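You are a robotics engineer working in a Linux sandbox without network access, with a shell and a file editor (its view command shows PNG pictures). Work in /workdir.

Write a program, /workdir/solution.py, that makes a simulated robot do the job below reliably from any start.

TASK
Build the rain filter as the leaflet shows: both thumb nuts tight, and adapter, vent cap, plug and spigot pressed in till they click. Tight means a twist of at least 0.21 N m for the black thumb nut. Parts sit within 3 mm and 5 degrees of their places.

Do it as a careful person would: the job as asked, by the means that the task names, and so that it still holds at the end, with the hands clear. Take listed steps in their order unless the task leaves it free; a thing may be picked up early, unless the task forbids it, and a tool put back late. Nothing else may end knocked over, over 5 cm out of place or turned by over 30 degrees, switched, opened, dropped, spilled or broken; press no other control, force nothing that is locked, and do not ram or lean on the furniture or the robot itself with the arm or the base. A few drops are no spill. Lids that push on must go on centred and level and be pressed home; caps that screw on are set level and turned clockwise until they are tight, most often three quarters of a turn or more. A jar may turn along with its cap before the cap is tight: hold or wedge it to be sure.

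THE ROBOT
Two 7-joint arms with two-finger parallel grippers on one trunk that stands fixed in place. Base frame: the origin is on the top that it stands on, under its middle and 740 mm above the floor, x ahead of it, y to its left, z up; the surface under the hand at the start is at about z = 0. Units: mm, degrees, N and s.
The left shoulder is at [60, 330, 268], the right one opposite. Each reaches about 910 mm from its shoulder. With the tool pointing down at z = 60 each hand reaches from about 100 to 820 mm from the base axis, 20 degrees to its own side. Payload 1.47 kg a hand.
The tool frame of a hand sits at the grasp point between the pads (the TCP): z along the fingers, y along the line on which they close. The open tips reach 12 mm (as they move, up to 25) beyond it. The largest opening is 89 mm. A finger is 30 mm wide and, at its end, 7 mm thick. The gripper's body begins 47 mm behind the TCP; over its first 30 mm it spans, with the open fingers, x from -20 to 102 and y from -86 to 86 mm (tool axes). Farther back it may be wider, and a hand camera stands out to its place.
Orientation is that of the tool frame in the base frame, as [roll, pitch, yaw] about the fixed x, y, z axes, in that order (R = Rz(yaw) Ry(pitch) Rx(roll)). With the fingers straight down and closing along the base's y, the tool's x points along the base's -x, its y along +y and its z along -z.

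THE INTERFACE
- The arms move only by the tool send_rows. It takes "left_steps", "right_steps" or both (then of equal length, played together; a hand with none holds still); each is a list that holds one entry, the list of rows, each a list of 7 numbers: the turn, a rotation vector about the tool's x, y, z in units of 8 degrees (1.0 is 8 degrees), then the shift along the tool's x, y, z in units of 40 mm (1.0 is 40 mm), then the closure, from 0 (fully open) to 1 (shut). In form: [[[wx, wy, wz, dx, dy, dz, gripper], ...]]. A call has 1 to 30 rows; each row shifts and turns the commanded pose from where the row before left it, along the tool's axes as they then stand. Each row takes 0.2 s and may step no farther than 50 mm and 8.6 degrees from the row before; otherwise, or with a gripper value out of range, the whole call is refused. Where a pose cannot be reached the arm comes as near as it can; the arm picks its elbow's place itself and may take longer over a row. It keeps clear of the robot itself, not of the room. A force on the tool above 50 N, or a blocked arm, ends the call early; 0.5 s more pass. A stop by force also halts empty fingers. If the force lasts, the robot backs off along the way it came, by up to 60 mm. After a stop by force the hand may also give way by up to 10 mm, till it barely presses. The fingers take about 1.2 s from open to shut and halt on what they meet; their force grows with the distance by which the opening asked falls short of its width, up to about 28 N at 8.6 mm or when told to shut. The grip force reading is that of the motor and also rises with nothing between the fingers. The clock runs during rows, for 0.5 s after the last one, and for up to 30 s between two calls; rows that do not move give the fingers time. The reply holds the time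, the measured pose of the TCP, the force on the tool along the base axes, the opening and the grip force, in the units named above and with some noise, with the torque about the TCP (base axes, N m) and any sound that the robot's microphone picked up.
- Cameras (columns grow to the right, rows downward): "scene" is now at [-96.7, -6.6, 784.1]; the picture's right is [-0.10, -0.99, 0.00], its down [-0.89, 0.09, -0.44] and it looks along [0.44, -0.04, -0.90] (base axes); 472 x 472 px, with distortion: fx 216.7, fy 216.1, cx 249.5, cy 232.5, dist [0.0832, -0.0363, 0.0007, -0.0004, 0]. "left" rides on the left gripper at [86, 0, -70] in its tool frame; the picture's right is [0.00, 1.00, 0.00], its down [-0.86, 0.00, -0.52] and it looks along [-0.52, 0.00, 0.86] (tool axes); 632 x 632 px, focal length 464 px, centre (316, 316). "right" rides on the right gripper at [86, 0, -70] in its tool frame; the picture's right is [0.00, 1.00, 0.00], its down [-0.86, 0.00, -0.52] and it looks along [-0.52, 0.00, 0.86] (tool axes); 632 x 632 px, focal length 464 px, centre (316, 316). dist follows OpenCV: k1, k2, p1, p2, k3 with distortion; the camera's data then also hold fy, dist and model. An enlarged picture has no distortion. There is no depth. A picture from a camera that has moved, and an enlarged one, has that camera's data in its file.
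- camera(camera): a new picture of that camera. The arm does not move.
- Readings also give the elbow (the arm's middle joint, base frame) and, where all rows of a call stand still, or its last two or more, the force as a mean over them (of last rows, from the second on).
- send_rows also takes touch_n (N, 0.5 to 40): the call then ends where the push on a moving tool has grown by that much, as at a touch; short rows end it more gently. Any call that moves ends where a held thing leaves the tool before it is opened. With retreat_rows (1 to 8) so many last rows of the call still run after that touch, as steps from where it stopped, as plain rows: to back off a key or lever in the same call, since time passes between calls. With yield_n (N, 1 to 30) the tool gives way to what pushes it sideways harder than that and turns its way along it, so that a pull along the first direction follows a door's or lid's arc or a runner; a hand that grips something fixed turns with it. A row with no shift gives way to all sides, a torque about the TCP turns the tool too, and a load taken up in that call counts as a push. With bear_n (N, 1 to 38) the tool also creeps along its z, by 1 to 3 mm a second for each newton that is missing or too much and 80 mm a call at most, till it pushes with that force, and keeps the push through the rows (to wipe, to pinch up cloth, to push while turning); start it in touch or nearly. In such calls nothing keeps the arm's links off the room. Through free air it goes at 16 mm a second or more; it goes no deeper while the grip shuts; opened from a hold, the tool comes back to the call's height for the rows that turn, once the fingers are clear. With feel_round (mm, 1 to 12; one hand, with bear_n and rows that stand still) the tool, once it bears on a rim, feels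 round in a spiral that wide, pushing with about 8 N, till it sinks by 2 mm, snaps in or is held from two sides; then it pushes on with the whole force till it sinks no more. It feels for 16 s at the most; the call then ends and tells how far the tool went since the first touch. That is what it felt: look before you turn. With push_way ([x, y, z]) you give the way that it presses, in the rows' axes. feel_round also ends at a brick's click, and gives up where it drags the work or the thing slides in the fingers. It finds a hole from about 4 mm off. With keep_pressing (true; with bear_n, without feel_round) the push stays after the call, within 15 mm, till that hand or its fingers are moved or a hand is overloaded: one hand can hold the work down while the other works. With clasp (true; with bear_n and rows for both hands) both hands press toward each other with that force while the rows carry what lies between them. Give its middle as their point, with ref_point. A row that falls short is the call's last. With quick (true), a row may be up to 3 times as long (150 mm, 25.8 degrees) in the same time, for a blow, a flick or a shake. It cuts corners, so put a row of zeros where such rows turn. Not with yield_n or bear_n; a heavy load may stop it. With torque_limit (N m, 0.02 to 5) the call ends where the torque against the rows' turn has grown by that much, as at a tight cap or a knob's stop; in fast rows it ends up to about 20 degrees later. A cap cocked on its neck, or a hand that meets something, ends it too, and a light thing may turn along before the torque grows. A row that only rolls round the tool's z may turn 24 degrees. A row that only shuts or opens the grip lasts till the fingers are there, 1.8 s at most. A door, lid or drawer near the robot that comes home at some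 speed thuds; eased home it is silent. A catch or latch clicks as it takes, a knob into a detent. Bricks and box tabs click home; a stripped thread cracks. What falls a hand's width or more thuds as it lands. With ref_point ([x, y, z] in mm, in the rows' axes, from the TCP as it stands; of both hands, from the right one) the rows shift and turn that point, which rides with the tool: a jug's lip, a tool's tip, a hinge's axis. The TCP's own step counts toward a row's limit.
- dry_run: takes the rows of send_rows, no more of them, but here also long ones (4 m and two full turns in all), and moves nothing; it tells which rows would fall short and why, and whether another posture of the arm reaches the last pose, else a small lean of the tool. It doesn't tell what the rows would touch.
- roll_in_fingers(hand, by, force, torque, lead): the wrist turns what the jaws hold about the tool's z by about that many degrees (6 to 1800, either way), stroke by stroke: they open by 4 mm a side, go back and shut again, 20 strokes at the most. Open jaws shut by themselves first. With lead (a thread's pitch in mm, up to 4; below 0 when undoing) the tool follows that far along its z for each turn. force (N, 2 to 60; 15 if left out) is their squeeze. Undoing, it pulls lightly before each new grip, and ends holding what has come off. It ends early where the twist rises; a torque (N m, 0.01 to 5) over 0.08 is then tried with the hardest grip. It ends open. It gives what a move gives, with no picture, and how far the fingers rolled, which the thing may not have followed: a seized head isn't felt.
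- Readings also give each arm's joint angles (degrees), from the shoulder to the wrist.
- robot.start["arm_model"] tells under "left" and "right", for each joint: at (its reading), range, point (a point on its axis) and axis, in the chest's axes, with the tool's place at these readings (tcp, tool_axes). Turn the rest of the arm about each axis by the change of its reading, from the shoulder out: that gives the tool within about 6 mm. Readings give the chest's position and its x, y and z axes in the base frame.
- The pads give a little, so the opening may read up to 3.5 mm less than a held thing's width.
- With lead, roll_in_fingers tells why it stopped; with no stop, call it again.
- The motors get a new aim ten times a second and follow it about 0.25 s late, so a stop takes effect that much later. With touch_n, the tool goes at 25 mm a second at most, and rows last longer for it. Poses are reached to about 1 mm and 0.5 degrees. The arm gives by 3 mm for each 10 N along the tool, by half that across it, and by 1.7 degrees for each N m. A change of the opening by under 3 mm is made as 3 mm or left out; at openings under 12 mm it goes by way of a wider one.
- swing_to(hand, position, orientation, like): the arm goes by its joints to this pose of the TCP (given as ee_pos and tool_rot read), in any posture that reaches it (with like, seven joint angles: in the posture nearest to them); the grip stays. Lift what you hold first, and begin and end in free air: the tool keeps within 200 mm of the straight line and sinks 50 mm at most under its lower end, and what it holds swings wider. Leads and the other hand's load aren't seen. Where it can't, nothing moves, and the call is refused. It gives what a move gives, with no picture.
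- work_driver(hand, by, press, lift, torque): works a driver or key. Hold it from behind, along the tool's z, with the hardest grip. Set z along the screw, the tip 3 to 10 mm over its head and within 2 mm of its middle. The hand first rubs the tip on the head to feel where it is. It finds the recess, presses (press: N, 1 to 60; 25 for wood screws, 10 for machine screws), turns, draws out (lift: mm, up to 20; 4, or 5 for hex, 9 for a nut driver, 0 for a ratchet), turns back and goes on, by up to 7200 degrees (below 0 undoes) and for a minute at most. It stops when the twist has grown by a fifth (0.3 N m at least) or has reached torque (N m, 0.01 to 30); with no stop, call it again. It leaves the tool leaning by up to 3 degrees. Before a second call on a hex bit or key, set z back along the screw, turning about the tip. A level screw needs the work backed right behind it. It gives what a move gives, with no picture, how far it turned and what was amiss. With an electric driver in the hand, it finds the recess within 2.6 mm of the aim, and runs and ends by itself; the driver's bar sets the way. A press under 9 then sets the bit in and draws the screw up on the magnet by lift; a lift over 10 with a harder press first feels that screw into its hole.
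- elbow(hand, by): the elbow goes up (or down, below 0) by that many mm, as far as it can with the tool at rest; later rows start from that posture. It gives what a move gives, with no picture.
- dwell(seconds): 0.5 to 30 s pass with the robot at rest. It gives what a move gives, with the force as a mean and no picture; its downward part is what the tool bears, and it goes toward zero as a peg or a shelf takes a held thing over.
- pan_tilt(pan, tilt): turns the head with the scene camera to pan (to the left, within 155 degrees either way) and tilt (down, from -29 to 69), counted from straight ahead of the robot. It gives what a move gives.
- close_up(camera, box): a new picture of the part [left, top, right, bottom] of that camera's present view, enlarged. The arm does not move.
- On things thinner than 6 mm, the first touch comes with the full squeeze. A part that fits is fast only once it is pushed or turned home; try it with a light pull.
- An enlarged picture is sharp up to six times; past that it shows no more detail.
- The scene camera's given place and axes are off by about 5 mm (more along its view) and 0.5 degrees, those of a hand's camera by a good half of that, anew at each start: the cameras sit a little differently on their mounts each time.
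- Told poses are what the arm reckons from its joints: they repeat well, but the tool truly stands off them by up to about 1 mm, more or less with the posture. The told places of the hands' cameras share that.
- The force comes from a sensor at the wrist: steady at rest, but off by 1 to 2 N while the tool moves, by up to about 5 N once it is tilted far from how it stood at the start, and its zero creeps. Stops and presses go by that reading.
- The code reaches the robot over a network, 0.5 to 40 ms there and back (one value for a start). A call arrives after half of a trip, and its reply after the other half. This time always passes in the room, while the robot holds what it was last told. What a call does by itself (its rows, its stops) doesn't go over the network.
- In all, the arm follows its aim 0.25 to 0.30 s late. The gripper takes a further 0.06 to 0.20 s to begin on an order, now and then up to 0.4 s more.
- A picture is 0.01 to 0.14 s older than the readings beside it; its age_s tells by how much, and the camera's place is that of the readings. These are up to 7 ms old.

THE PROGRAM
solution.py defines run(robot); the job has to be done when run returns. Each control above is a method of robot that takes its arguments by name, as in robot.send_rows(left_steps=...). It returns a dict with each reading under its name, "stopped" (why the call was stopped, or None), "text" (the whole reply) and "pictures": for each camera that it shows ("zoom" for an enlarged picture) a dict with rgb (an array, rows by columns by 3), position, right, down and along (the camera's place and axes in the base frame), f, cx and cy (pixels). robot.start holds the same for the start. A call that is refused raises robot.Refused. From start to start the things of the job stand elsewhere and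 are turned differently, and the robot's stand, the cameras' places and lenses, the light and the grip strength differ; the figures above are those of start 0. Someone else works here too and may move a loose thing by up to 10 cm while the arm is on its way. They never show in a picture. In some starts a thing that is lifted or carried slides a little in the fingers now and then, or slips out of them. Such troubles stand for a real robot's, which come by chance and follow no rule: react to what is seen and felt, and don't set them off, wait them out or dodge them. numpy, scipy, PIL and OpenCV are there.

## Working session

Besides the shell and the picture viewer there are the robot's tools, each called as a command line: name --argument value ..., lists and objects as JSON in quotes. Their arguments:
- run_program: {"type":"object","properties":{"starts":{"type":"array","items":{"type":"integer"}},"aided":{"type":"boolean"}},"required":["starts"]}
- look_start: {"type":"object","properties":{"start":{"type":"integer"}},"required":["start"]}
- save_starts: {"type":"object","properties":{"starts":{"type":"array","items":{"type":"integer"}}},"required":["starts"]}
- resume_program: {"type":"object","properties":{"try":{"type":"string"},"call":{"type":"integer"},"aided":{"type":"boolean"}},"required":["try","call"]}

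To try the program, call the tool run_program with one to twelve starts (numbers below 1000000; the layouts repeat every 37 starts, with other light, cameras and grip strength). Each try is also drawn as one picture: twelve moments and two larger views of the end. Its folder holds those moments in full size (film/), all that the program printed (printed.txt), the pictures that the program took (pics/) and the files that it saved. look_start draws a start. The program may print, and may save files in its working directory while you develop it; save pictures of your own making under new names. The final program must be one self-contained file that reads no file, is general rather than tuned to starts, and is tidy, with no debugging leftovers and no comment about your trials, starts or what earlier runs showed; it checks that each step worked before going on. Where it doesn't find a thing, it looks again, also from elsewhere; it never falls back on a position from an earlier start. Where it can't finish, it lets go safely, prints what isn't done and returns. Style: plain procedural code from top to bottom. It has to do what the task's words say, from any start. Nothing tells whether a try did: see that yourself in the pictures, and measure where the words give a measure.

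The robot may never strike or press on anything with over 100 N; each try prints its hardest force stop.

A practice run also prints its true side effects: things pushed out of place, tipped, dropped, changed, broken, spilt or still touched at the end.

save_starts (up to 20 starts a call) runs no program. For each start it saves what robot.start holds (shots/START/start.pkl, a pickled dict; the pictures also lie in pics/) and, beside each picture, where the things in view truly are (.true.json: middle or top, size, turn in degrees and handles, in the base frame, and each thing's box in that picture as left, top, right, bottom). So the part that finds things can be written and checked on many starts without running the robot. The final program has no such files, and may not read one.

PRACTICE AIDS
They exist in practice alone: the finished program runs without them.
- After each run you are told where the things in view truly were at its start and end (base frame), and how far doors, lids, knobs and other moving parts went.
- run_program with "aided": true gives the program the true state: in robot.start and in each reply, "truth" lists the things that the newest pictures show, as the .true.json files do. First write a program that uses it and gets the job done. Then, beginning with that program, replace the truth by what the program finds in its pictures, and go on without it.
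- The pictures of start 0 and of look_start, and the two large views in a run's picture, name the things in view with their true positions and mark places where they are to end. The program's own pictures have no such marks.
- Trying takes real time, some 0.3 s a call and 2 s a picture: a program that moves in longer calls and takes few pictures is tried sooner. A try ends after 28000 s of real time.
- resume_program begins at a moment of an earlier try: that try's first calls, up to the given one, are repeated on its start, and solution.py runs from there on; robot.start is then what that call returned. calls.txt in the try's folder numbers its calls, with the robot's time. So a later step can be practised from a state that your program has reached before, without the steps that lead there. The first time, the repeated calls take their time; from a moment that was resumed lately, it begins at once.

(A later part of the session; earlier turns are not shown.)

```bash
cd /workdir; cat src/c_arm.py src/d_moves.py
```

```text
# ---------------------------------------------------------------- the arms' geometry

JOINT_MARGIN = np.array([8, 6, 8, 4, 8, 6, 18])
JOINT_WEIGHT = np.array([1, 1.2, 0.8, 0.8, 0.5, 0.5, 0.25])
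PARKED = np.array([-150.0, -20, 0, 110, 0, 90, 0])


def chain(arm, angles):
    """For each row of joint angles, how each of the seven links stands against the start."""
    change = np.radians(np.atleast_2d(angles) - arm["at"])
    links, total = [], np.eye(4)
    for k in range(7):
        cross = np.cross(np.eye(3), arm["axis"][k])
        step = np.tile(np.eye(4), (len(change), 1, 1))
        step[:, :3, :3] += np.sin(change[:, k, None, None]) * cross + (1 - np.cos(change[:, k, None, None])) * (cross @ cross)
        step[:, :3, 3] = arm["point"][k] - step[:, :3, :3] @ arm["point"][k]
        total = total @ step
        links.append(total)
    return np.stack(links, 1)


def tool_poses(arm, angles):
    return chain(arm, angles)[:, 6] @ arm["tool"]


def describe_arm(start, hand):
    """Joint axes and a string of balls that wraps the links, as they stand at the start."""
    model = start["arm_model"][hand]
    chest = frame(start["chest position"], np.transpose(start["chest axes"]))
    point, axis = carry(chest, model["point"]), unit(np.array(model["axis"]) @ chest[:3, :3].T)
    arm = dict(at=np.array(model["at"]), range=np.array(model["range"]), point=point, axis=axis,
               tool=frame(start[hand + "_ee_pos"], Rotation.from_euler("xyz", start[hand + "_tool_rot"], degrees=True).as_matrix()))
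    arm["clockwise"] = np.sign(axis[6] @ arm["tool"][:3, 2])
    shoulder, top, elbow, wrist, knuckle = point[1], point[2], point[3], point[4], point[6]
    upper, fore = unit(top - shoulder), axis[4] * np.sign(axis[4] @ (wrist - elbow))
    bend = wrist - fore * (fore @ (wrist - elbow))
    side = 1 if hand == "right" else -1
    shoulder_side, elbow_side, wrist_side = side * axis[1], -side * axis[3], side * axis[5]
    spans = [(0, shoulder - 120 * UP, shoulder, 47),
             (1, shoulder + 80 * shoulder_side, shoulder + 75 * shoulder_side + 70 * upper, 48),
             (1, shoulder + 55 * shoulder_side + 100 * upper, shoulder + 150 * upper, 47),
             (2, shoulder + 190 * upper, elbow, 46),
             (3, elbow + 70 * elbow_side, bend + 60 * elbow_side + 60 * fore, 44),
             (3, bend + 40 * elbow_side + 90 * fore, bend + 140 * fore, 44),
             (4, bend + 180 * fore, wrist - 100 * fore, 42),
             (4, wrist - 70 * fore + 30 * wrist_side, wrist + 45 * wrist_side, 36),
             (5, wrist, knuckle, 42), (5, knuckle, knuckle - 105 * arm["tool"][:3, 2], 42)]
    balls = []
    for link, begin, end, radius in spans:
        for part in np.linspace(0, 1, int(np.linalg.norm(end - begin) / 45) + 2):
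            balls.append([link, radius, *(begin + part * (end - begin))])
    balls = np.array(balls)
    arm.update(ball_link=balls[:, 0].astype(int), ball_radius=balls[:, 1], ball_place=balls[:, 2:])
    return arm


def link_balls(arm, angles):
    links = chain(arm, angles)[:, arm["ball_link"]]
    return np.einsum("nbij,bj->nbi", links[..., :3, :3], arm["ball_place"]) + links[..., :3, 3]


def solve_angles(arm, poses, angles, pull=0.1, rounds=45):
    """From these angles, joint angles that give each pose, and whether they do. A pull keeps the elbow up."""
    angles = np.array(angles, float)
    low, high = arm["range"][:, 0] + JOINT_MARGIN, arm["range"][:, 1] - JOINT_MARGIN
    for k in range(rounds):
        links = chain(arm, angles)
        tools = links[:, 6] @ arm["tool"]
        axes = np.einsum("njab,jb->nja", links[..., :3, :3], arm["axis"])
        points = np.einsum("njab,jb->nja", links[..., :3, :3], arm["point"]) + links[..., :3, 3]
        slopes = np.concatenate([np.cross(axes, tools[:, None, :3, 3] - points) / 250, axes], 2).transpose(0, 2, 1)
        twist = Rotation.from_matrix(poses[:, :3, :3] @ tools[:, :3, :3].transpose(0, 2, 1)).as_rotvec()
        miss = np.c_[(poses[:, :3, 3] - tools[:, :3, 3]) / 250, twist]
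        size = np.linalg.norm(miss, axis=1)
        if not np.any(pull) and size.max() < 2e-4:
            break
        drift = -np.radians(angles) * (0, 0, 1, 0, 0.15, 0, 0) * pull * (k < rounds - 10)
        wanted = miss * np.minimum(1, 0.5 / np.maximum(size, 1e-9))[:, None] - np.einsum("nij,nj->ni", slopes, drift)
        stiffness = slopes @ slopes.transpose(0, 2, 1) + np.eye(6) * (1e-4 + 0.02 * np.minimum(size, 1))[:, None, None]
        step = np.einsum("nij,ni->nj", slopes, np.linalg.solve(stiffness, wanted[..., None])[..., 0]) + drift
        angles = np.clip(angles + np.degrees(step), low, high)
    return angles, size < 1e-3


def first_angles(arm, poses):
    """A rough posture for each pose: facing it, elbow up, the wrist rolled about right."""
    wrists = poses[:, :3, 3] - 250 * poses[:, :3, 2] - arm["point"][1]
    angles = np.tile([0.0, 0, 0, 100, 0, 80, 0], (len(poses), 1))
    angles[:, 0] = np.degrees(np.arctan2(wrists[:, 1], wrists[:, 0])) * np.sign(arm["axis"][0, 2])
    links = chain(arm, angles)[:, 6]
    twist = Rotation.from_matrix(poses[:, :3, :3] @ (links @ arm["tool"])[:, :3, :3].transpose(0, 2, 1)).as_quat(canonical=True)
    along = np.einsum("ni,ni->n", twist[:, :3], links[:, :3, :3] @ arm["axis"][6])
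    angles[:, 6] = np.degrees(2 * np.arctan2(along, twist[:, 3]))
    return angles


def awkwardness(arm, angles):
    """A cost for postures near the joints' ends, with the elbow swung out or with the arm stretched."""
    room = np.minimum(angles - arm["range"][:, 0], arm["range"][:, 1] - angles)
    return ((np.maximum(1 - room / (30, 25, 30, 22, 30, 25, 45), 0) ** 2).sum(-1) * 4
            + (angles[..., 2] / 60) ** 2 + np.maximum(1 - angles[..., 3] / 60, 0) * 4)


# ---------------------------------------------------------------- moving an arm

HANDS = ("left", "right")
OPEN = 88.8
STILL = [0.0] * 6
HARDEST_PUSH = 47.0


class Trouble(Exception):
    """A step did not work."""


def call(job, control, **arguments):
    """Call the robot, and note its readings and whether something clicked."""
    try:
        reply = getattr(job.robot, control)(**arguments)
    except job.robot.Refused as refusal:
        raise Trouble(f"{control} was refused: {refusal}")
    job.now = job.now if control == "camera" else reply
    job.clicked |= "snap" in str(reply.get("heard"))
    return reply


def tool(job, hand):
    return frame(job.now[hand + "_ee_pos"], Rotation.from_euler("xyz", job.now[hand + "_tool_rot"], degrees=True).as_matrix())


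def posture(job, hand):
    return np.array(job.now[hand + "_joint angles"], float)


def width(job, hand):
    return job.now[hand + "_grip_width"]


def force(job, hand):
    return np.array(job.now.get(hand + "_mean force", job.now[hand + "_force"]), float)


def other(hand):
    return HANDS[hand == "left"]


def room(job, without=()):
    """The shape of everything that stands about."""
    return BENCH + STAND + [solid for name, pose in job.places.items() if name not in without
                            for solid in placed(SHAPES[name], pose)]


def arm_shape(job, hand, angles):
    arm = job.arms[hand]
    balls = [ball(radius + 12, frame(place)) for radius, place in zip(arm["ball_radius"], link_balls(arm, angles)[0])]
    return balls + placed(hand_shape(OPEN), tool_poses(arm, angles)[0])


def hand_points(opening, step):
    solids = hand_shape(opening)
    return np.vstack([skin(solids[:8], step), skin(solids[8:], 14)])


def link_room(arm, angles, obstacles):
    """How far the links stay from the obstacles, and the hand from the robot itself, in each posture."""
    balls, moving = link_balls(arm, angles), arm["ball_link"] > 0
    inner = arm["ball_link"] < 3
    hull = carry_each(tool_poses(arm, angles), HAND_HULL)
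    own = np.linalg.norm(hull[:, :, None] - balls[:, None, inner], axis=-1) - arm["ball_radius"][inner] - 25
    return np.min([clearance(obstacles, balls[:, moving], arm["ball_radius"][moving]), own.min((1, 2)), clearance(ARM_BASES, hull)], 0)


def reach(job, hand, poses, obstacles):
    """For each tool pose, the posture and its cost (infinite where there is none)."""
    arm = job.arms[hand]
    seeds = first_angles(arm, poses)
    seeds = np.vstack([seeds, seeds + (-45, -30, 45, 30, 0, 0, 0), seeds + (45, -30, -45, 30, 0, 0, 0)])
    angles, arrived = solve_angles(arm, np.tile(poses, (3, 1, 1)), seeds, pull=np.repeat([[0.15], [0.0], [0.0]], len(poses), 0))
    cost = np.full(len(angles), np.inf)
    if arrived.any():
        free = link_room(arm, angles[arrived], obstacles)
        cost[arrived] = np.where(free > 8, awkwardness(arm, angles[arrived]) + (30 - free) / 10, np.inf)
    best = cost.reshape(3, -1).argmin(0) * len(poses) + np.arange(len(poses))
    return angles[best], cost[best]


def follow(job, hand, angles, poses):
    """The postures in which the arm passes through these poses from these angles on, or None."""
    postures = []
    for pose in poses:
        angles, arrived = solve_angles(job.arms[hand], pose[None], np.atleast_2d(angles), pull=0, rounds=25)
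        if not arrived[0]:
            return None
        postures.append(angles[0])
    return np.array(postures)


def route(job, hand, goal):
    """Postures that lead clear of everything to the goal posture."""
    arm, begin = job.arms[hand], posture(job, hand)
    obstacles = room(job) + arm_shape(job, other(hand), posture(job, other(hand)))
    points = hand_points(width(job, hand), 10)
    if job.held and hand == job.working:
        points = np.vstack([points, carry(job.held.pose, skin(SHAPES[job.held.name], 10))])

    def room_at(angles):
        return np.minimum(link_room(arm, angles, obstacles), clearance(obstacles, carry_each(tool_poses(arm, angles), points)))

    ends = np.array([begin, goal])
    at_ends, end_poses = room_at(ends), tool_poses(arm, ends)

    def free(angles):
        return room_at(angles) >= np.minimum(18, (at_ends - 1.5 + 0.4 * np.abs(angles[:, None] - ends).max(2)).min(1))

    def open_way(a, b):
        path = np.linspace(a, b, int(np.abs((b - a) * JOINT_WEIGHT).max() / 1.5) + 2)
        return free(path[::5]).all() and free(path).all()

    if open_way(begin, goal):
        return ends
    near = [shift(z=height) @ end_poses for height in (35, 70, 130, 220)] + [end_poses @ shift(z=-back) for back in (40, 90)]
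    stops = [solve_angles(arm, poses, ends, pull=0.05)[0] for poses in near] + [ends * (1, 0, 0, 0, 0, 0, 1) + PARKED * (0, 1, 1, 1, 1, 1, 0)]
    stops = np.vstack(stops + [pair.mean(0) for pair in stops])
    stray = np.tile(stops, (4, 1)) + np.random.default_rng(0).normal(0, 7, (4 * len(stops), 7)) / JOINT_WEIGHT
    stops = np.vstack([stops, np.clip(stray, *(arm["range"].T * 0.93))])
    stops = np.vstack([ends, stops[free(stops)]])
    lengths, known = np.linalg.norm((stops[:, None] - stops) * JOINT_WEIGHT, axis=2) + 12, set()
    for attempt in range(500):
        before = dijkstra(lengths, indices=1, return_predecessors=True)[1]
        order = [0]
        while before[order[-1]] >= 0:
            order.append(before[order[-1]])
        if len(order) == 1:
            break
        for a, b in set(zip(order, order[1:])) - known:
            if not open_way(stops[a], stops[b]):
                lengths[a, b] = lengths[b, a] = 0
                break
            known.add((a, b))
        else:
            return stops[order]
    raise Trouble("no free way for the " + hand + " arm")


def travel(job, hand, goal):
    """Swing the arm through free air to a posture."""
    stops, job.way_back = route(job, hand, goal), None
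    for begin, end in zip(stops, stops[1:]):
        legs = np.abs((end - begin) / (55, 45, 55, 55, 90, 70, 150)).max()
        for angles in np.linspace(begin, end, int(np.ceil(legs)) + 1)[1:] if legs > 0.005 else []:
            pose = tool_poses(job.arms[hand], angles)[0]
            reply = call(job, "swing_to", hand=hand, position=pose[:3, 3].tolist(), like=angles.tolist(),
                         orientation=Rotation.from_matrix(pose[:3, :3]).as_euler("xyz", degrees=True).tolist())
            if reply["stopped"]:
                raise Trouble(f"the {hand} arm was stopped: {reply['stopped']}")


def park(job, hand):
    if np.abs(posture(job, hand) - PARKED).max() > 5:
        travel(job, hand, PARKED)


def work_with(job, hand):
    park(job, other(hand))
    job.working = hand


def send(job, rows, **options):
    """Send the working hand rows of a turn (degrees) and a shift (mm), which may end with a new opening (mm);
    tell whether something stopped them."""
    hand, steps = job.working, []
    for row in rows:
        job.openings[hand] = float(np.clip(row[6], 0, OPEN)) if len(row) > 6 else job.openings[hand]
        steps.append([*(np.array(row[:6], float) / (8, 8, 8, 40, 40, 40)).tolist(), 1 - job.openings[hand] / OPEN])
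    return bool(call(job, "send_rows", **{hand + "_steps": [steps]}, **options)["stopped"])


def rows_to(begin, end, step):
    """Rows that take the tool along a straight line."""
    twist, way = turn_of(inverse(begin) @ end), end[:3, 3] - begin[:3, 3]
    count = int(min(28, max(np.linalg.norm(way) / step, np.linalg.norm(twist) / 6) + 1))
    return [[*twist / count, *(begin @ turn(*twist * k / count))[:3, :3].T @ way / count] for k in range(count)]


def nudge(job, way):
    """Shift the tool a little along the base's axes, and let it come to rest."""
    return send(job, [[0, 0, 0, *tool(job, job.working)[:3, :3].T @ way], STILL, STILL])


def glide(job, pose, within=2.0):
    """Move the tool straight through free air to a pose, and correct until it is there."""
    for attempt in range(5):
        left_over = inverse(tool(job, job.working)) @ pose
        off = max(np.linalg.norm(left_over[:3, 3]), np.linalg.norm(turn_of(left_over)))
        if off < (within if attempt < 4 else 2.0):
            return
        rows = np.array(rows_to(tool(job, job.working), pose, 20.0)) * (1.0 if off > 1.5 else 0.6)
        if attempt < 4 and send(job, [*rows, STILL]):
            raise Trouble("the hand was stopped: " + job.now["stopped"])
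    raise Trouble("the hand fell short")


def feel_toward(job, pose, touch=5.0, step=3.0):
    """Move the tool slowly toward a pose till it touches something; give how far it stays short."""
    begin = tool(job, job.working)
    send(job, rows_to(begin, pose, step), touch_n=touch)
    return (pose[:3, 3] - tool(job, job.working)[:3, 3]) @ unit(pose[:3, 3] - begin[:3, 3])


def force_at_rest(job):
    send(job, [STILL] * 3)
    return force(job, job.working)


def ease(job, wanted):
    """Give way till the force on the tool is about as wanted."""
    for attempt in range(8):
        load = force(job, job.working) - wanted
        if np.linalg.norm(load) < 3.5:
            break
        nudge(job, load * 0.3)


def push_home(job, way, unloaded, furthest):
    """Push harder and harder, giving way to the sides, till something clicks or the tool has gone too far."""
    begin = tool(job, job.working)
    for stroke in range(30):
        load = force(job, job.working) - unloaded
        push = -load @ way
        if job.clicked or push > HARDEST_PUSH or (tool(job, job.working) - begin)[:3, 3] @ way > furthest:
            break
        if nudge(job, way * np.clip((HARDEST_PUSH + 1 - push) / 4, 0.8, 3.0) + (load + push * way) * 0.2):
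            break


def set_grip(job, opening):
    send(job, [[*STILL, opening]])
```

```bash
cd /workdir; cat src/e_grips.py
```

```text
# ---------------------------------------------------------------- choosing a grip

def spins(count):
    return np.array([turn(z=360 * k / count) for k in range(count)])


def both_ways(*leans):
    return sorted({side * lean for lean in leans for side in (-1, 1)})


def grips_at(height, span, leans, depths, sides=(0,), across=turn(), cost=0.0, upright=0.0):
    """Grips on a point of a part's axis. The tool leans about the closing line; the point lies a depth
    behind the finger tips and a little to one side of their middle."""
    return [SimpleNamespace(span=span, lean=lean, cost=cost + abs(abs(lean) - upright) / 12 + rank * 0.8 + abs(side) / 3,
                            pose=shift(z=height) @ across @ turn(x=180) @ turn(y=lean) @ shift(side, 0, depth - tip_reach(span)))
            for lean in leans for rank, depth in enumerate(depths) for side in sides]


def end_grips(low, high):
    """Grips on the two ends of a part that lies on its side."""
    return grips_at((low + high) / 2, high - low, (0,), (6, 3), SIDES, turn(x=90), cost=8)


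LEANS, SIDES = both_ways(0, 12, 25, 38, 50, 65, 80, 90, 102, 115, 135, 160), both_ways(0, 7)
STOPPER_GRIPS = grips_at(20, 26, both_ways(45, 60, 70, 80, 90, 100, 115, 135), (8, 5, 2), upright=80)
# On the barb, with the fingers' edges just behind the spigot's shoulder, so that they can push it.
BARB = 13.0
BARB_GRIPS = [grip for lean, depths in ((90, (8, 5)), (80, (4,)), (70, (1,)), (60, (-3,))) for side in (-1, 1)
              for grip in grips_at(24, BARB, (side * lean,), depths, (side * 15.3,), cost=-5, upright=90)]
GRIPS = {
    "basket": grips_at(64, 56, LEANS, (9, 4)),
    "ball": grips_at(0, 36, (0,), (4,), SIDES),
    **{name: grips_at(62, 6, both_ways(0, 12, 25, 38), (8,)) for name in SLOTS},
    "lid": [grip for way in (-90, 90) for grip in grips_at(16, 12, both_ways(0, 12, 25), (9, 4), across=turn(z=way))],
    **{name: grips_at(10, 29.4, LEANS, (6, 3, 0), SIDES) + end_grips(0, 16) for name in NUTS},
    "adapter": grips_at(33, 57.8, LEANS, (11, 5)) + grips_at(33, 80.6, LEANS, (11,), across=turn(z=90), cost=3),
    "vent cap": grips_at(9, 24, LEANS, (5, 2, -1), SIDES) + end_grips(0, 18.6),
    "plug": STOPPER_GRIPS + end_grips(-13, 22), "spigot": BARB_GRIPS + STOPPER_GRIPS + end_grips(-13, 41),
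}
SYMMETRY = {name: spins(2) if name in SLOTS or name == "adapter" else spins(24) for name in GRIPS}
SYMMETRY["lid"] = spins(1)
SYMMETRY["ball"] = np.array([spin @ turn(x=x, y=y) for spin in spins(24)
                             for x, y in [(0, y) for y in both_ways(0, 8, 16, 30)] + [(x, 0) for x in both_ways(10)]])
HOVER, LIFT = 60.0, 70.0


def hand_options(job, name, pose, grip, obstacles, slacks, way_out):
    """The tool poses at which this grip fits on a part at a pose, the widest safe opening for each, and their costs."""
    poses = pose @ SYMMETRY[name] @ grip.pose
    poses = poses[poses[:, 2, 2] < -0.12]
    if not len(poses):
        return poses, np.zeros(0), np.zeros(0)
    margin, opening = np.full(len(poses), -np.inf), np.zeros(len(poses))
    floor, others = obstacles[:1], obstacles[1:]
    shut = carry_each(poses, hand_points(grip.span, 4))
    fits = np.flatnonzero((clearance(floor, shut, enough=8) > 2) & (clearance(others, shut, enough=8) > 1))
    for slack in slacks if len(fits) else []:
        wide = min(grip.span + slack, OPEN)
        points = hand_points(wide, 4)
        free = clearance(others, carry_each(poses[fits], np.vstack([points, points[::3] - (0, 0, 20), points[::3] - (0, 0, 45)])), enough=8)
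        free = np.minimum(free, clearance(others, shut[fits, ::2] + way_out, enough=8))
        free = np.minimum(free, (wide - grip.span) / 2 + 1 if slack else 8)
        better = free > margin[fits] + 0.3
        margin[fits[better]], opening[fits[better]] = free[better], wide
    poses, opening, margin = (each[margin > 0.7] for each in (poses, opening, margin))
    tilt = np.degrees(np.arccos(np.clip(-poses[:, 2, 2], -1, 1)))
    lines = carry_each(poses, np.linspace((0, 0, 15), (86, 0, -100), 30))
    blind = clearance(others, lines, enough=8) < 2 if len(poses) else 0
    failed = sum(np.abs((poses - failure)[:, :3] * (15, 15, 15, 0.2)).max((1, 2)) < 2 for failure in job.failures)
    return poses, opening, 8 / (margin + 0.5) + (tilt / 35) ** 2 + 5 * blind + 3 * failed


def best_option(job, hand, options, obstacles, way_out):
    """The cheapest of these options that the arm can reach and leave again, backward and along way_out; or None."""
    poses, openings, costs = options
    obstacles, body = obstacles + arm_shape(job, other(hand), PARKED), skin(hand_shape(OPEN)[8:], 14)
    for first in range(0, len(poses), 48):
        order = np.argsort(costs)[first:first + 48]
        angles, arm_costs = reach(job, hand, poses[order], obstacles)
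        totals = costs[order] + arm_costs + np.abs(angles[:, 6]) / 200
        for k in np.argsort(totals)[:min(6, np.isfinite(totals).sum())]:
            pose = poses[order[k]]
            backed = follow(job, hand, angles[k], [pose @ shift(z=-back) for back in (HOVER / 2, HOVER)])
            lifted = follow(job, hand, angles[k], [frame(way_out * part) @ pose for part in (0.5, 1)])
            if backed is None or lifted is None or link_room(job.arms[hand], np.vstack([backed, lifted]), obstacles).min() < 5:
                continue
            passed = np.array([pose, pose @ shift(z=-HOVER), frame(way_out) @ pose, frame(way_out + 50 * UP) @ pose])
            if clearance(obstacles, carry_each(passed, body), enough=5).min() > 3:
                return SimpleNamespace(hand=hand, pose=pose, opening=openings[order[k]], angles=angles[k], backed=backed[-1],
                                       lifted=lifted[-1], cost=totals[k] + (hand != job.working) * 0.4)
    return None


def takes_of(job, name, pose):
    """Each grip that takes a part from a pose, the plainest first, with the best option of each hand."""
    obstacles = room(job, without=[name])
    for grip in sorted(GRIPS[name], key=lambda grip: grip.cost):
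        options = hand_options(job, name, pose, grip, obstacles, (22.0, 13.0, 7.0), 40 * UP)
        for hand in HANDS:
            if take := best_option(job, hand, options, obstacles, LIFT * UP):
                yield grip, take


def plan_put(job, hand, name, grip, goal):
    if name == "spigot" and goal.seat and grip.span != BARB:
        return None
    obstacles, way_out = room(job, without=[name]), -goal.way * goal.lead
    return best_option(job, hand, hand_options(job, name, goal.pose, grip, obstacles, (12.0, 6.0), way_out / 2), obstacles, way_out)


def plan_move(job, name, takes, goal):
    """The best of these ways to take a part that also brings it to a goal; or None."""
    best = None
    for grip, take in takes:
        if best and best.cost < grip.cost + 3.5:
            break
        put = plan_put(job, take.hand, name, grip, goal)
        if put and (not best or grip.cost + take.cost + put.cost < best.cost):
            best = SimpleNamespace(grip=grip, take=take, cost=grip.cost + take.cost + put.cost)
    return best


def plan_reach(job, name, pose, grips, slacks, way_out):
    """The best hand and grip for working on a part that stays where it is."""
    obstacles, found = room(job, without=[name]), []
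    for grip in grips:
        options = hand_options(job, name, pose, grip, obstacles, slacks, way_out)
        found += [(option.cost + grip.cost, option, grip) for hand in HANDS
                  if (option := best_option(job, hand, options, obstacles, way_out))]
    if not found:
        raise Trouble("no hand reaches it")
    return min(found, key=lambda each: each[0])[1:]
```

```bash
cd /workdir; cat src/f_fitting.py src/g_finding.py
```

```text
# ---------------------------------------------------------------- fitting shapes to pictures

def picture_from(shot, eye, robot):
    """A picture with its brightness evened out, the camera's pose and the shape of the robot's parts that may be in it."""
    rgb = cv2.GaussianBlur(shot["rgb"].astype(np.float32), (0, 0), 0.7)
    return SimpleNamespace(rgb=rgb / np.median(rgb[::4, ::4]), eye=eye, robot=robot, f=shot["f"],
                           middle=np.array([shot["cx"], shot["cy"]]) - 0.5, size=np.array(rgb.shape[1::-1]))


def project(picture, points):
    local = (points - picture.eye[:3, 3]) @ picture.eye[:3, :3]
    return local[..., :2] / np.maximum(local[..., 2:], 1e-3) * picture.f + picture.middle


def in_picture(picture, pixels):
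    return ((pixels > 3) & (pixels < picture.size - 4)).all(-1)


def sample(image, pixels):
    return cv2.remap(image, pixels.astype(np.float32), None, cv2.INTER_LINEAR, borderMode=cv2.BORDER_REPLICATE)


def visible_outline(picture, shape, hiders, step=None):
    eye = picture.eye[:3, 3]
    points, tangents = outline(shape, eye, step or max(np.linalg.norm(shape[0]["at"][:3, 3] - eye) * 5 / picture.f, 1.2))
    keep = in_picture(picture, project(picture, points))
    keep[keep] = in_sight(points[keep], eye, shape + hiders)
    return points[keep], tangents[keep]


def edge_profiles(picture, points, tangents, pose, reach):
    """How strong an edge lies at each half pixel across the outline, and how the outline moves with the pose."""
    pixels = project(picture, points)
    along = unit(project(picture, points + 0.1 * tangents) - pixels)
    across = along[:, ::-1] * (-1, 1)
    line = pixels[:, None] + across[:, None] * np.arange(-reach - 0.5, reach + 0.6, 0.5)[:, None]
    values = sum(sample(picture.rgb, line + k * along[:, None]) for k in (-2, 0, 2)) / 3
    strength = np.linalg.norm(values[:, 2:] - values[:, :-2], axis=2)
    ways = [np.tile(axis, (len(points), 1)) for axis in pose[:3, :3].T]
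    ways += [np.cross(np.radians(axis), points - pose[:3, 3]) for axis in pose[:3, :3].T]
    return strength, np.transpose([((project(picture, points + 0.01 * way) - pixels) * across).sum(1) / 0.01 for way in ways])


def belief(strength):
    """From 0 to 1, how surely this is an edge."""
    return strength ** 2 / (strength ** 2 + 0.06 ** 2)


def rough_step(strength, slopes, gone, spread):
    """By narrowing random tries, the step of the pose that puts most of the outline on edges."""
    rng, rows, reach = np.random.default_rng(0), np.arange(len(slopes)), strength.shape[1] // 2
    mean, scatter = np.zeros(6), np.diag(spread ** 2)
    ridges = belief(strength) * (strength >= ndimage.maximum_filter1d(strength, 3))
    for blur in (5, 3.5, 2.5, 2):
        near = ndimage.gaussian_filter1d(ndimage.maximum_filter1d(ridges, int(blur) * 2 - 1), blur / 2)
        near[:, [0, -1]] = near.mean()
        tries = np.vstack([mean, rng.multivariate_normal(mean, scatter, 900)])
        hits = near[rows, np.clip(np.rint(2 * tries @ slopes.T).astype(int) + reach, 0, 2 * reach)]
        best = tries[np.argsort(0.012 * (((gone + tries) / spread) ** 2).sum(1) - hits.mean(1))[:40]]
        mean, scatter = best[0], np.cov(best.T)
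    return mean


def nearest_edges(strength):
    """For each profile, the offset of the edge that counts and the belief in it."""
    reach, rows = strength.shape[1] // 2, np.arange(len(strength))
    offsets = np.arange(1 - reach, reach) / 2
    before, here, after = strength[:, :-2], strength[:, 1:-1], strength[:, 2:]
    ridges = here * (here >= before) * (here > after)
    best = (ridges * np.exp(-(offsets / reach * 3) ** 2)).argmax(1)
    a, b, c = before[rows, best], here[rows, best], after[rows, best]
    return offsets[best] + np.clip(0.25 * (a - c) / np.minimum(a - 2 * b + c, -1e-9), -0.3, 0.3), belief(ridges[rows, best])


def fit(sights, pose, spread, search=12):
    """The pose, within about spread of this one, at which a shape's outline lies on the edges in pictures, and the
    share of the outline that does. Each sight is a picture, the shape and what else may hide it."""
    spread, gone, share = np.array(spread, float), np.zeros(6), 0.0
    for reach in ([search] if search else []) + [3, 2, 2]:
        if reach > 2:
            traced, outlines = pose, [(picture, *visible_outline(picture, placed(shape, pose), hiders)) for picture, shape, hiders in sights]
        since = pose @ inverse(traced)
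        profiles = [edge_profiles(picture, carry(since, points), tangents @ since[:3, :3].T, pose, reach)
                    for picture, points, tangents in outlines if len(points)]
        if sum(len(slopes) for strength, slopes in profiles) < 10:
            return pose, 0.0
        strength, slopes = (np.vstack(part) for part in zip(*profiles))
        if reach > 3:
            step = rough_step(strength, slopes, gone, spread)
        else:
            (offsets, sure), step = nearest_edges(strength), np.zeros(6)
            for k in range(8):
                weight = sure / (1 + ((offsets - slopes @ step) / (reach * 0.3)) ** 2) * min(0.5, 60 / len(sure))
                step = np.linalg.solve((slopes.T * weight) @ slopes + np.diag(spread ** -2.0), (slopes.T * weight) @ offsets - gone / spread ** 2)
            share = np.mean(sure * np.exp(-((offsets - slopes @ step) / 1.2) ** 2))
        pose, gone = nudged(pose, step), gone + step
    return pose, share


def edge_images(picture):
    """For eight directions, how much more each place has an edge that runs that way than any other; at half size."""
    small = cv2.resize(picture.rgb, None, fx=0.5, fy=0.5, interpolation=cv2.INTER_AREA)
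    across, down = np.gradient(small, axis=(1, 0))
    ways = np.array([belief(np.linalg.norm(down * float(np.cos(a)) - across * float(np.sin(a)), axis=2) / 2)
                     for a in np.arange(8) * np.pi / 8])
    blur = max(1.3, 1.2 * picture.f / picture.eye[2, 3])
    return [cv2.GaussianBlur(way, (0, 0), blur) * blur for way in ways - ways.mean(0)]


def sweep(pictures, shape, poses, xs, ys, step, from_above=False):
    """Each pose shifted over the bench to where most of the shape's outline lies on edges, with a score for it."""
    offsets = np.stack(np.meshgrid(xs, ys, [0]), -1).reshape(-1, 1, 3)
    scores = np.zeros((len(poses), len(offsets)))
    for picture in pictures:
        edges = np.array(edge_images(picture))
        for row, pose in zip(scores, poses):
            solids, eye = placed(shape, pose), pose[:3, 3] + 900 * UP if from_above else picture.eye[:3, 3]
            points, tangents = outline(solids, eye, step)
            seen = in_sight(points, eye, solids)
            along = (project(picture, points + tangents) - project(picture, points))[seen]
            way = np.rint(np.arctan2(along[:, 1], along[:, 0]) / np.pi * 8).astype(int) % 8
            pixels = project(picture, offsets + points[seen])
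            cells = np.clip(pixels / 2, 0, picture.size // 2 - 1).astype(int)
            row += (edges[way, cells[..., 1], cells[..., 0]] * in_picture(picture, pixels)).mean(1)
    return [(frame(offsets[row.argmax(), 0]) @ pose, row.max()) for row, pose in zip(scores, poses)]


# ---------------------------------------------------------------- finding things in pictures

# Round which place, seen from the housing, and how far along x and y each big thing is looked for.
SURROUNDINGS = {"lid": (shift(150, 0, STAND_TOP), (60, 100)), "rack": (shift(90, 270), (100, 80)),
                "board": (shift(60, -280), (100, 80)), "leaflet": (shift(260), (100, 200))}
FLOORS = (0.0, 8.0, FLOOR, STAND_TOP, RIM + 5)
# Red over green and green over blue as logarithms; then how much it counts to be brighter than the bench.
GREEN, BLACK, WHITE = (-0.5, 0.45, 0), (0, -0.03, -1), (0.02, 0, 1)
COLOURS = {"ball": (0.71, 0.78, 0), "basket": GREEN, "lid": (-0.04, -0.06, 0),
           "coarse screen": (0.25, 0.95, 0), "fine screen": (-0.35, -0.45, 0), "weir plate": (0.03, 0, -0.5),
           "plug": (0.96, 0.08, 0), "spigot": GREEN, "first nut": BLACK, "second nut": BLACK,
           "adapter": WHITE, "vent cap": WHITE}
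SKINS = {name: skin(SHAPES[name], 8 if name == "lid" else 4) for name in COLOURS}
MIDDLES = {name: (points.min(0) + points.max(0)) / 2 for name, points in SKINS.items()}
SURE, LIKELY = 0.45, 0.27


def resting(name, tipped, count, span=360):
    """A part on the bench at the origin, tipped in one way and turned in several."""
    points = carry(tipped, SKINS[name])
    low, high = points.min(0), points.max(0)
    return [turn(z=span * k / count) @ shift(*-(low + high)[:2] / 2, -low[2]) @ tipped for k in range(count)]


UPRIGHT, UPSIDE_DOWN, LYING = turn(), turn(x=180), turn(y=90)
REST_WAYS = {"basket": [(UPRIGHT, 1), (turn(y=87), 24), (UPSIDE_DOWN, 1)], "ball": [(UPRIGHT, 1)], "lid": [(UPRIGHT, 60)],
             "adapter": [(UPRIGHT, 15, 180), (UPSIDE_DOWN, 15, 180), (turn(x=78), 24), (turn(y=52), 24)],
             "vent cap": [(UPRIGHT, 1), (turn(y=30), 8), (LYING, 12), (UPSIDE_DOWN, 1)],
             "plug": [(LYING, 18), (UPSIDE_DOWN, 1)], "spigot": [(LYING, 24), (UPRIGHT, 1)],
             **{name: [(UPRIGHT, 1), (UPSIDE_DOWN, 1), (LYING, 12)] for name in NUTS},
             **{name: [(turn(x=90), 30)] for name in SLOTS}}
RESTS = {name: [resting(name, *way) for way in ways] for name, ways in REST_WAYS.items()}


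def likeness(rgb, name):
    """From 0 to 1, how well these colours suit a part."""
    red, blue, bright = COLOURS[name]
    logs = np.log(rgb + 0.08)
    off = np.hypot(logs[..., 0] - logs[..., 1] - red, logs[..., 1] - logs[..., 2] - blue) / (0.16 + 0.27 * np.hypot(red, blue))
    tone = bright * (logs.mean(-1) + 0.2)
    return np.exp(-off ** 2 / 2 - off ** 4 / 6) * (1 / (1 + np.exp(-4 * tone)) if bright else 1)


def hiders(job, picture, *names):
    """The shape of all else that may hide these things in a picture."""
    held = placed(SHAPES[job.held.name], tool(job, job.working) @ job.held.pose) if job.held and job.held.name not in names else []
    return picture.robot + held + room(job, without=[*names, "neighbours", "anything"])[len(BENCH):]


def shown(job, picture, name, points):
    """Which of these points near a thing the picture shows."""
    return in_picture(picture, project(picture, points)) & in_sight(points, picture.eye[:3, 3], hiders(job, picture, name))


def match(job, name, pictures, pose, spread, axes=None):
    """Fit a part near a pose, with the spread along the base's or the given axes; give the pose and, from 0 to 1,
    how well its edges and colour agree with the pictures."""
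    middle = frame(carry(pose, MIDDLES[name]), axes)
    own = inverse(middle) @ pose
    sights = [(picture, placed(SHAPES[name], own), hiders(job, picture, name)) for picture in pictures]
    scale = max(picture.f / np.linalg.norm(picture.eye[:3, 3] - middle[:3, 3]) for picture in pictures)
    middle, share = fit(sights, middle, spread, int(np.clip(2.5 * max(spread[:3]) * scale, 6, 40)))
    if len(sights) > 1:
        share = np.mean([fit([sight], middle, (0.6, 0.6, 0.6, 0.01, 0.01, 0.01), 0)[1] for sight in sights])
    pose, colours = middle @ own, []
    for picture, shape, others in sights:
        points = carry(pose, SKINS[name])
        points = points[in_picture(picture, project(picture, points))]
        points = points[in_sight(points, picture.eye[:3, 3], placed(shape, middle) + others)]
        colours += list(likeness(sample(picture.rgb, project(picture, points)[None])[0], name)) if len(points) else []
    return pose, share * np.sqrt(np.mean(sorted(colours)[len(colours) // 3:])) if len(colours) > 10 else 0.0


def match_resting(job, name, pictures, pose):
    """Fit a part as it rests there, or tilted or raised if that agrees clearly better. To float or to sink costs."""
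    level = match(job, name, pictures, pose, (3, 3, 0.2, 0.3, 0.3, 6))
    loose = match(job, name, pictures, pose, (3, 3, 3, 8, 8, 8))
    loose = match(job, name, pictures, loose[0], (1.5, 1.5, 1.5, 8, 8, 8))
    about, found = room(job, without=[name]), []
    for (pose, score), loss in ((level, 0.0), (loose, 0.05)):
        loss += 0.04 * max(abs(clearance(about, carry(pose, SKINS[name]))) - 2, 0)
        found.append((pose, score - loss - (distance(about, carry(pose, MIDDLES[name])) < 0)))
    return max(found, key=lambda each: each[1])


def lone_patches(image, narrow, long):
    """How much each place of an image stands out against most of a ring round it."""
    inner, outer = (cv2.GaussianBlur(image, (0, 0), narrow * part) for part in (0.2, 0.08))
    ring = np.rint(loop(*[long * 0.68] * 3, long * 0.4)[0]).astype(int)
    return inner - np.sort([np.roll(outer, way, (0, 1)) for way in ring], axis=0)[-4]


def blob_image(picture, name, size):
    """How much each place, at half size, looks like a patch of the part's colour and size, or like its dark hole."""
    rgb, scale = picture.rgb[::2, ::2], picture.f / picture.eye[2, 3] / 2
    if name == "adapter":
        return lone_patches(-likeness(rgb, name), 41 * scale, 41 * scale)
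    blob = lone_patches(likeness(rgb, name), size[:2].min() * scale, size[:2].max() * scale)
    return blob + 2 * lone_patches(-np.log(rgb.mean(2) + 0.08), 9 * scale, 9 * scale) if name in NUTS else blob


def likely_spots(job, name, pictures):
    """Places on the bench or on things where the part may rest, the likeliest first."""
    size = np.ptp(carry(RESTS[name][0][0], SKINS[name]), axis=0)
    blobs, spots, height = [blob_image(picture, name, size) for picture in pictures], [], size[2] * 0.6
    for picture, blob in zip(pictures, blobs):
        rows, columns = np.nonzero((blob == ndimage.maximum_filter(blob, 9)) & (blob > 0.02))
        best = np.argsort(-blob[rows, columns])[:40]
        rays = np.c_[(2 * np.c_[columns, rows][best] - picture.middle) / picture.f, np.ones(len(best))] @ picture.eye[:3, :3].T
        spots += [picture.eye[:3, 3] + rays * (floor + height - picture.eye[2, 3]) / rays[:, 2:] for floor in FLOORS]
    spots, about = np.vstack(spots), room(job, without=[name])
    flat = [solid for solid in about if solid["half"][:2].min() > 20 and not solid["wall"]]
    spots = spots[(spots[:, 0] > -60) & (distance(about, spots) > 3) & (distance(flat, spots - (height - 1) * UP) > 0)
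                  & (distance(flat, spots - (height + 1) * UP) < 0)]
    if not len(spots):
        return []
    seen = np.array([shown(job, picture, name, spots) for picture in pictures])
    values = np.array([sample(blob, project(picture, spots)[None] / 2)[0] for picture, blob in zip(pictures, blobs)]) * seen
    chosen = []
    for k in np.argsort(-values.sum(0) / (seen.sum(0) + 0.7)):
        if seen[:, k].any() and all(np.linalg.norm((spots[k] - spots[j]) * (1, 1, 3)) > 20 for j in chosen):
            chosen.append(k)
    return [spots[k] - height * UP for k in chosen[:6]]


def best_pictures(job, name, pictures, pose):
    """The three nearest pictures that show much of a part at this pose."""
    points = carry(pose, SKINS[name][::7])
    points = points[points[:, 2] >= np.median(points[:, 2])]
    good = [picture for picture in pictures if shown(job, picture, name, points).mean() > 0.4]
    return sorted(good, key=lambda picture: np.linalg.norm(picture.eye[:3, 3] - pose[:3, 3]))[:3]


def guesses(job, name, pictures, before):
    """Groups of poses that a part may have, the likeliest first, each with what it loses for being unusual."""
    if before is not None:
        yield [before], -0.1 * (name in SLOTS)
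    if name in SLOTS:
        yield [job.places["rack"] @ shift(0, y, 8) for y in (-42, 0, 42)], -0.1
    spots = likely_spots(job, name, pictures)
    steps = np.linspace(-0.4, 0.4, 29) * np.ptp(SKINS[name], axis=0).max().clip(max=100)
    for rank, rests in enumerate(RESTS[name]):
        for spot in spots:
            showing = best_pictures(job, name, pictures, frame(spot) @ rests[0])
            swept = sweep(showing, SHAPES[name], [frame(spot) @ rest for rest in rests], steps, steps, 4)
            yield [pose for pose, score in sorted(swept, key=lambda found: -found[1])[:3]], 0.05 * bool(rank)


def find_part(job, name, pictures):
    """Note where the pictures show a part resting; tell whether they do."""
    best, place = LIKELY, None
    for poses, loss in guesses(job, name, pictures, job.places.pop(name, None)):
        for pose in poses:
            showing = best_pictures(job, name, pictures, pose)
            pose, score = match_resting(job, name, showing, pose) if showing else (pose, 0.0)
            misses = sum(np.linalg.norm(miss - pose[:3, 3]) < 12 for miss in job.misses[name])
            score -= loss + 0.12 * misses + 0.05 * (len(showing) < min(2, len(pictures)))
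            if score > best:
                best, place = score, pose
        if best > SURE:
            break
    job.score = best
    if place is not None:
        job.places[name] = place
    return place is not None


def find_fixture(job, name, pictures, middle, reach):
    """Note where, within reach of a place, the outline of a big thing lies on the pictures' edges; tell whether it does."""
    swept = sweep(pictures, SHAPES[name], [middle @ turn(z=angle) for angle in range(-20, 21, 4)],
                  *(np.arange(-far, far + 1, 6) for far in reach), 14, from_above=True)
    sights = [(picture, SHAPES[name], hiders(job, picture, name)) for picture in pictures]
    pose, share = fit(sights, max(swept, key=lambda found: found[1])[0], (5, 5, 0.1, 0.01, 0.01, 2))
    job.score = share
    if share > 0.3:
        job.places[name] = pose
    return share > 0.3
```

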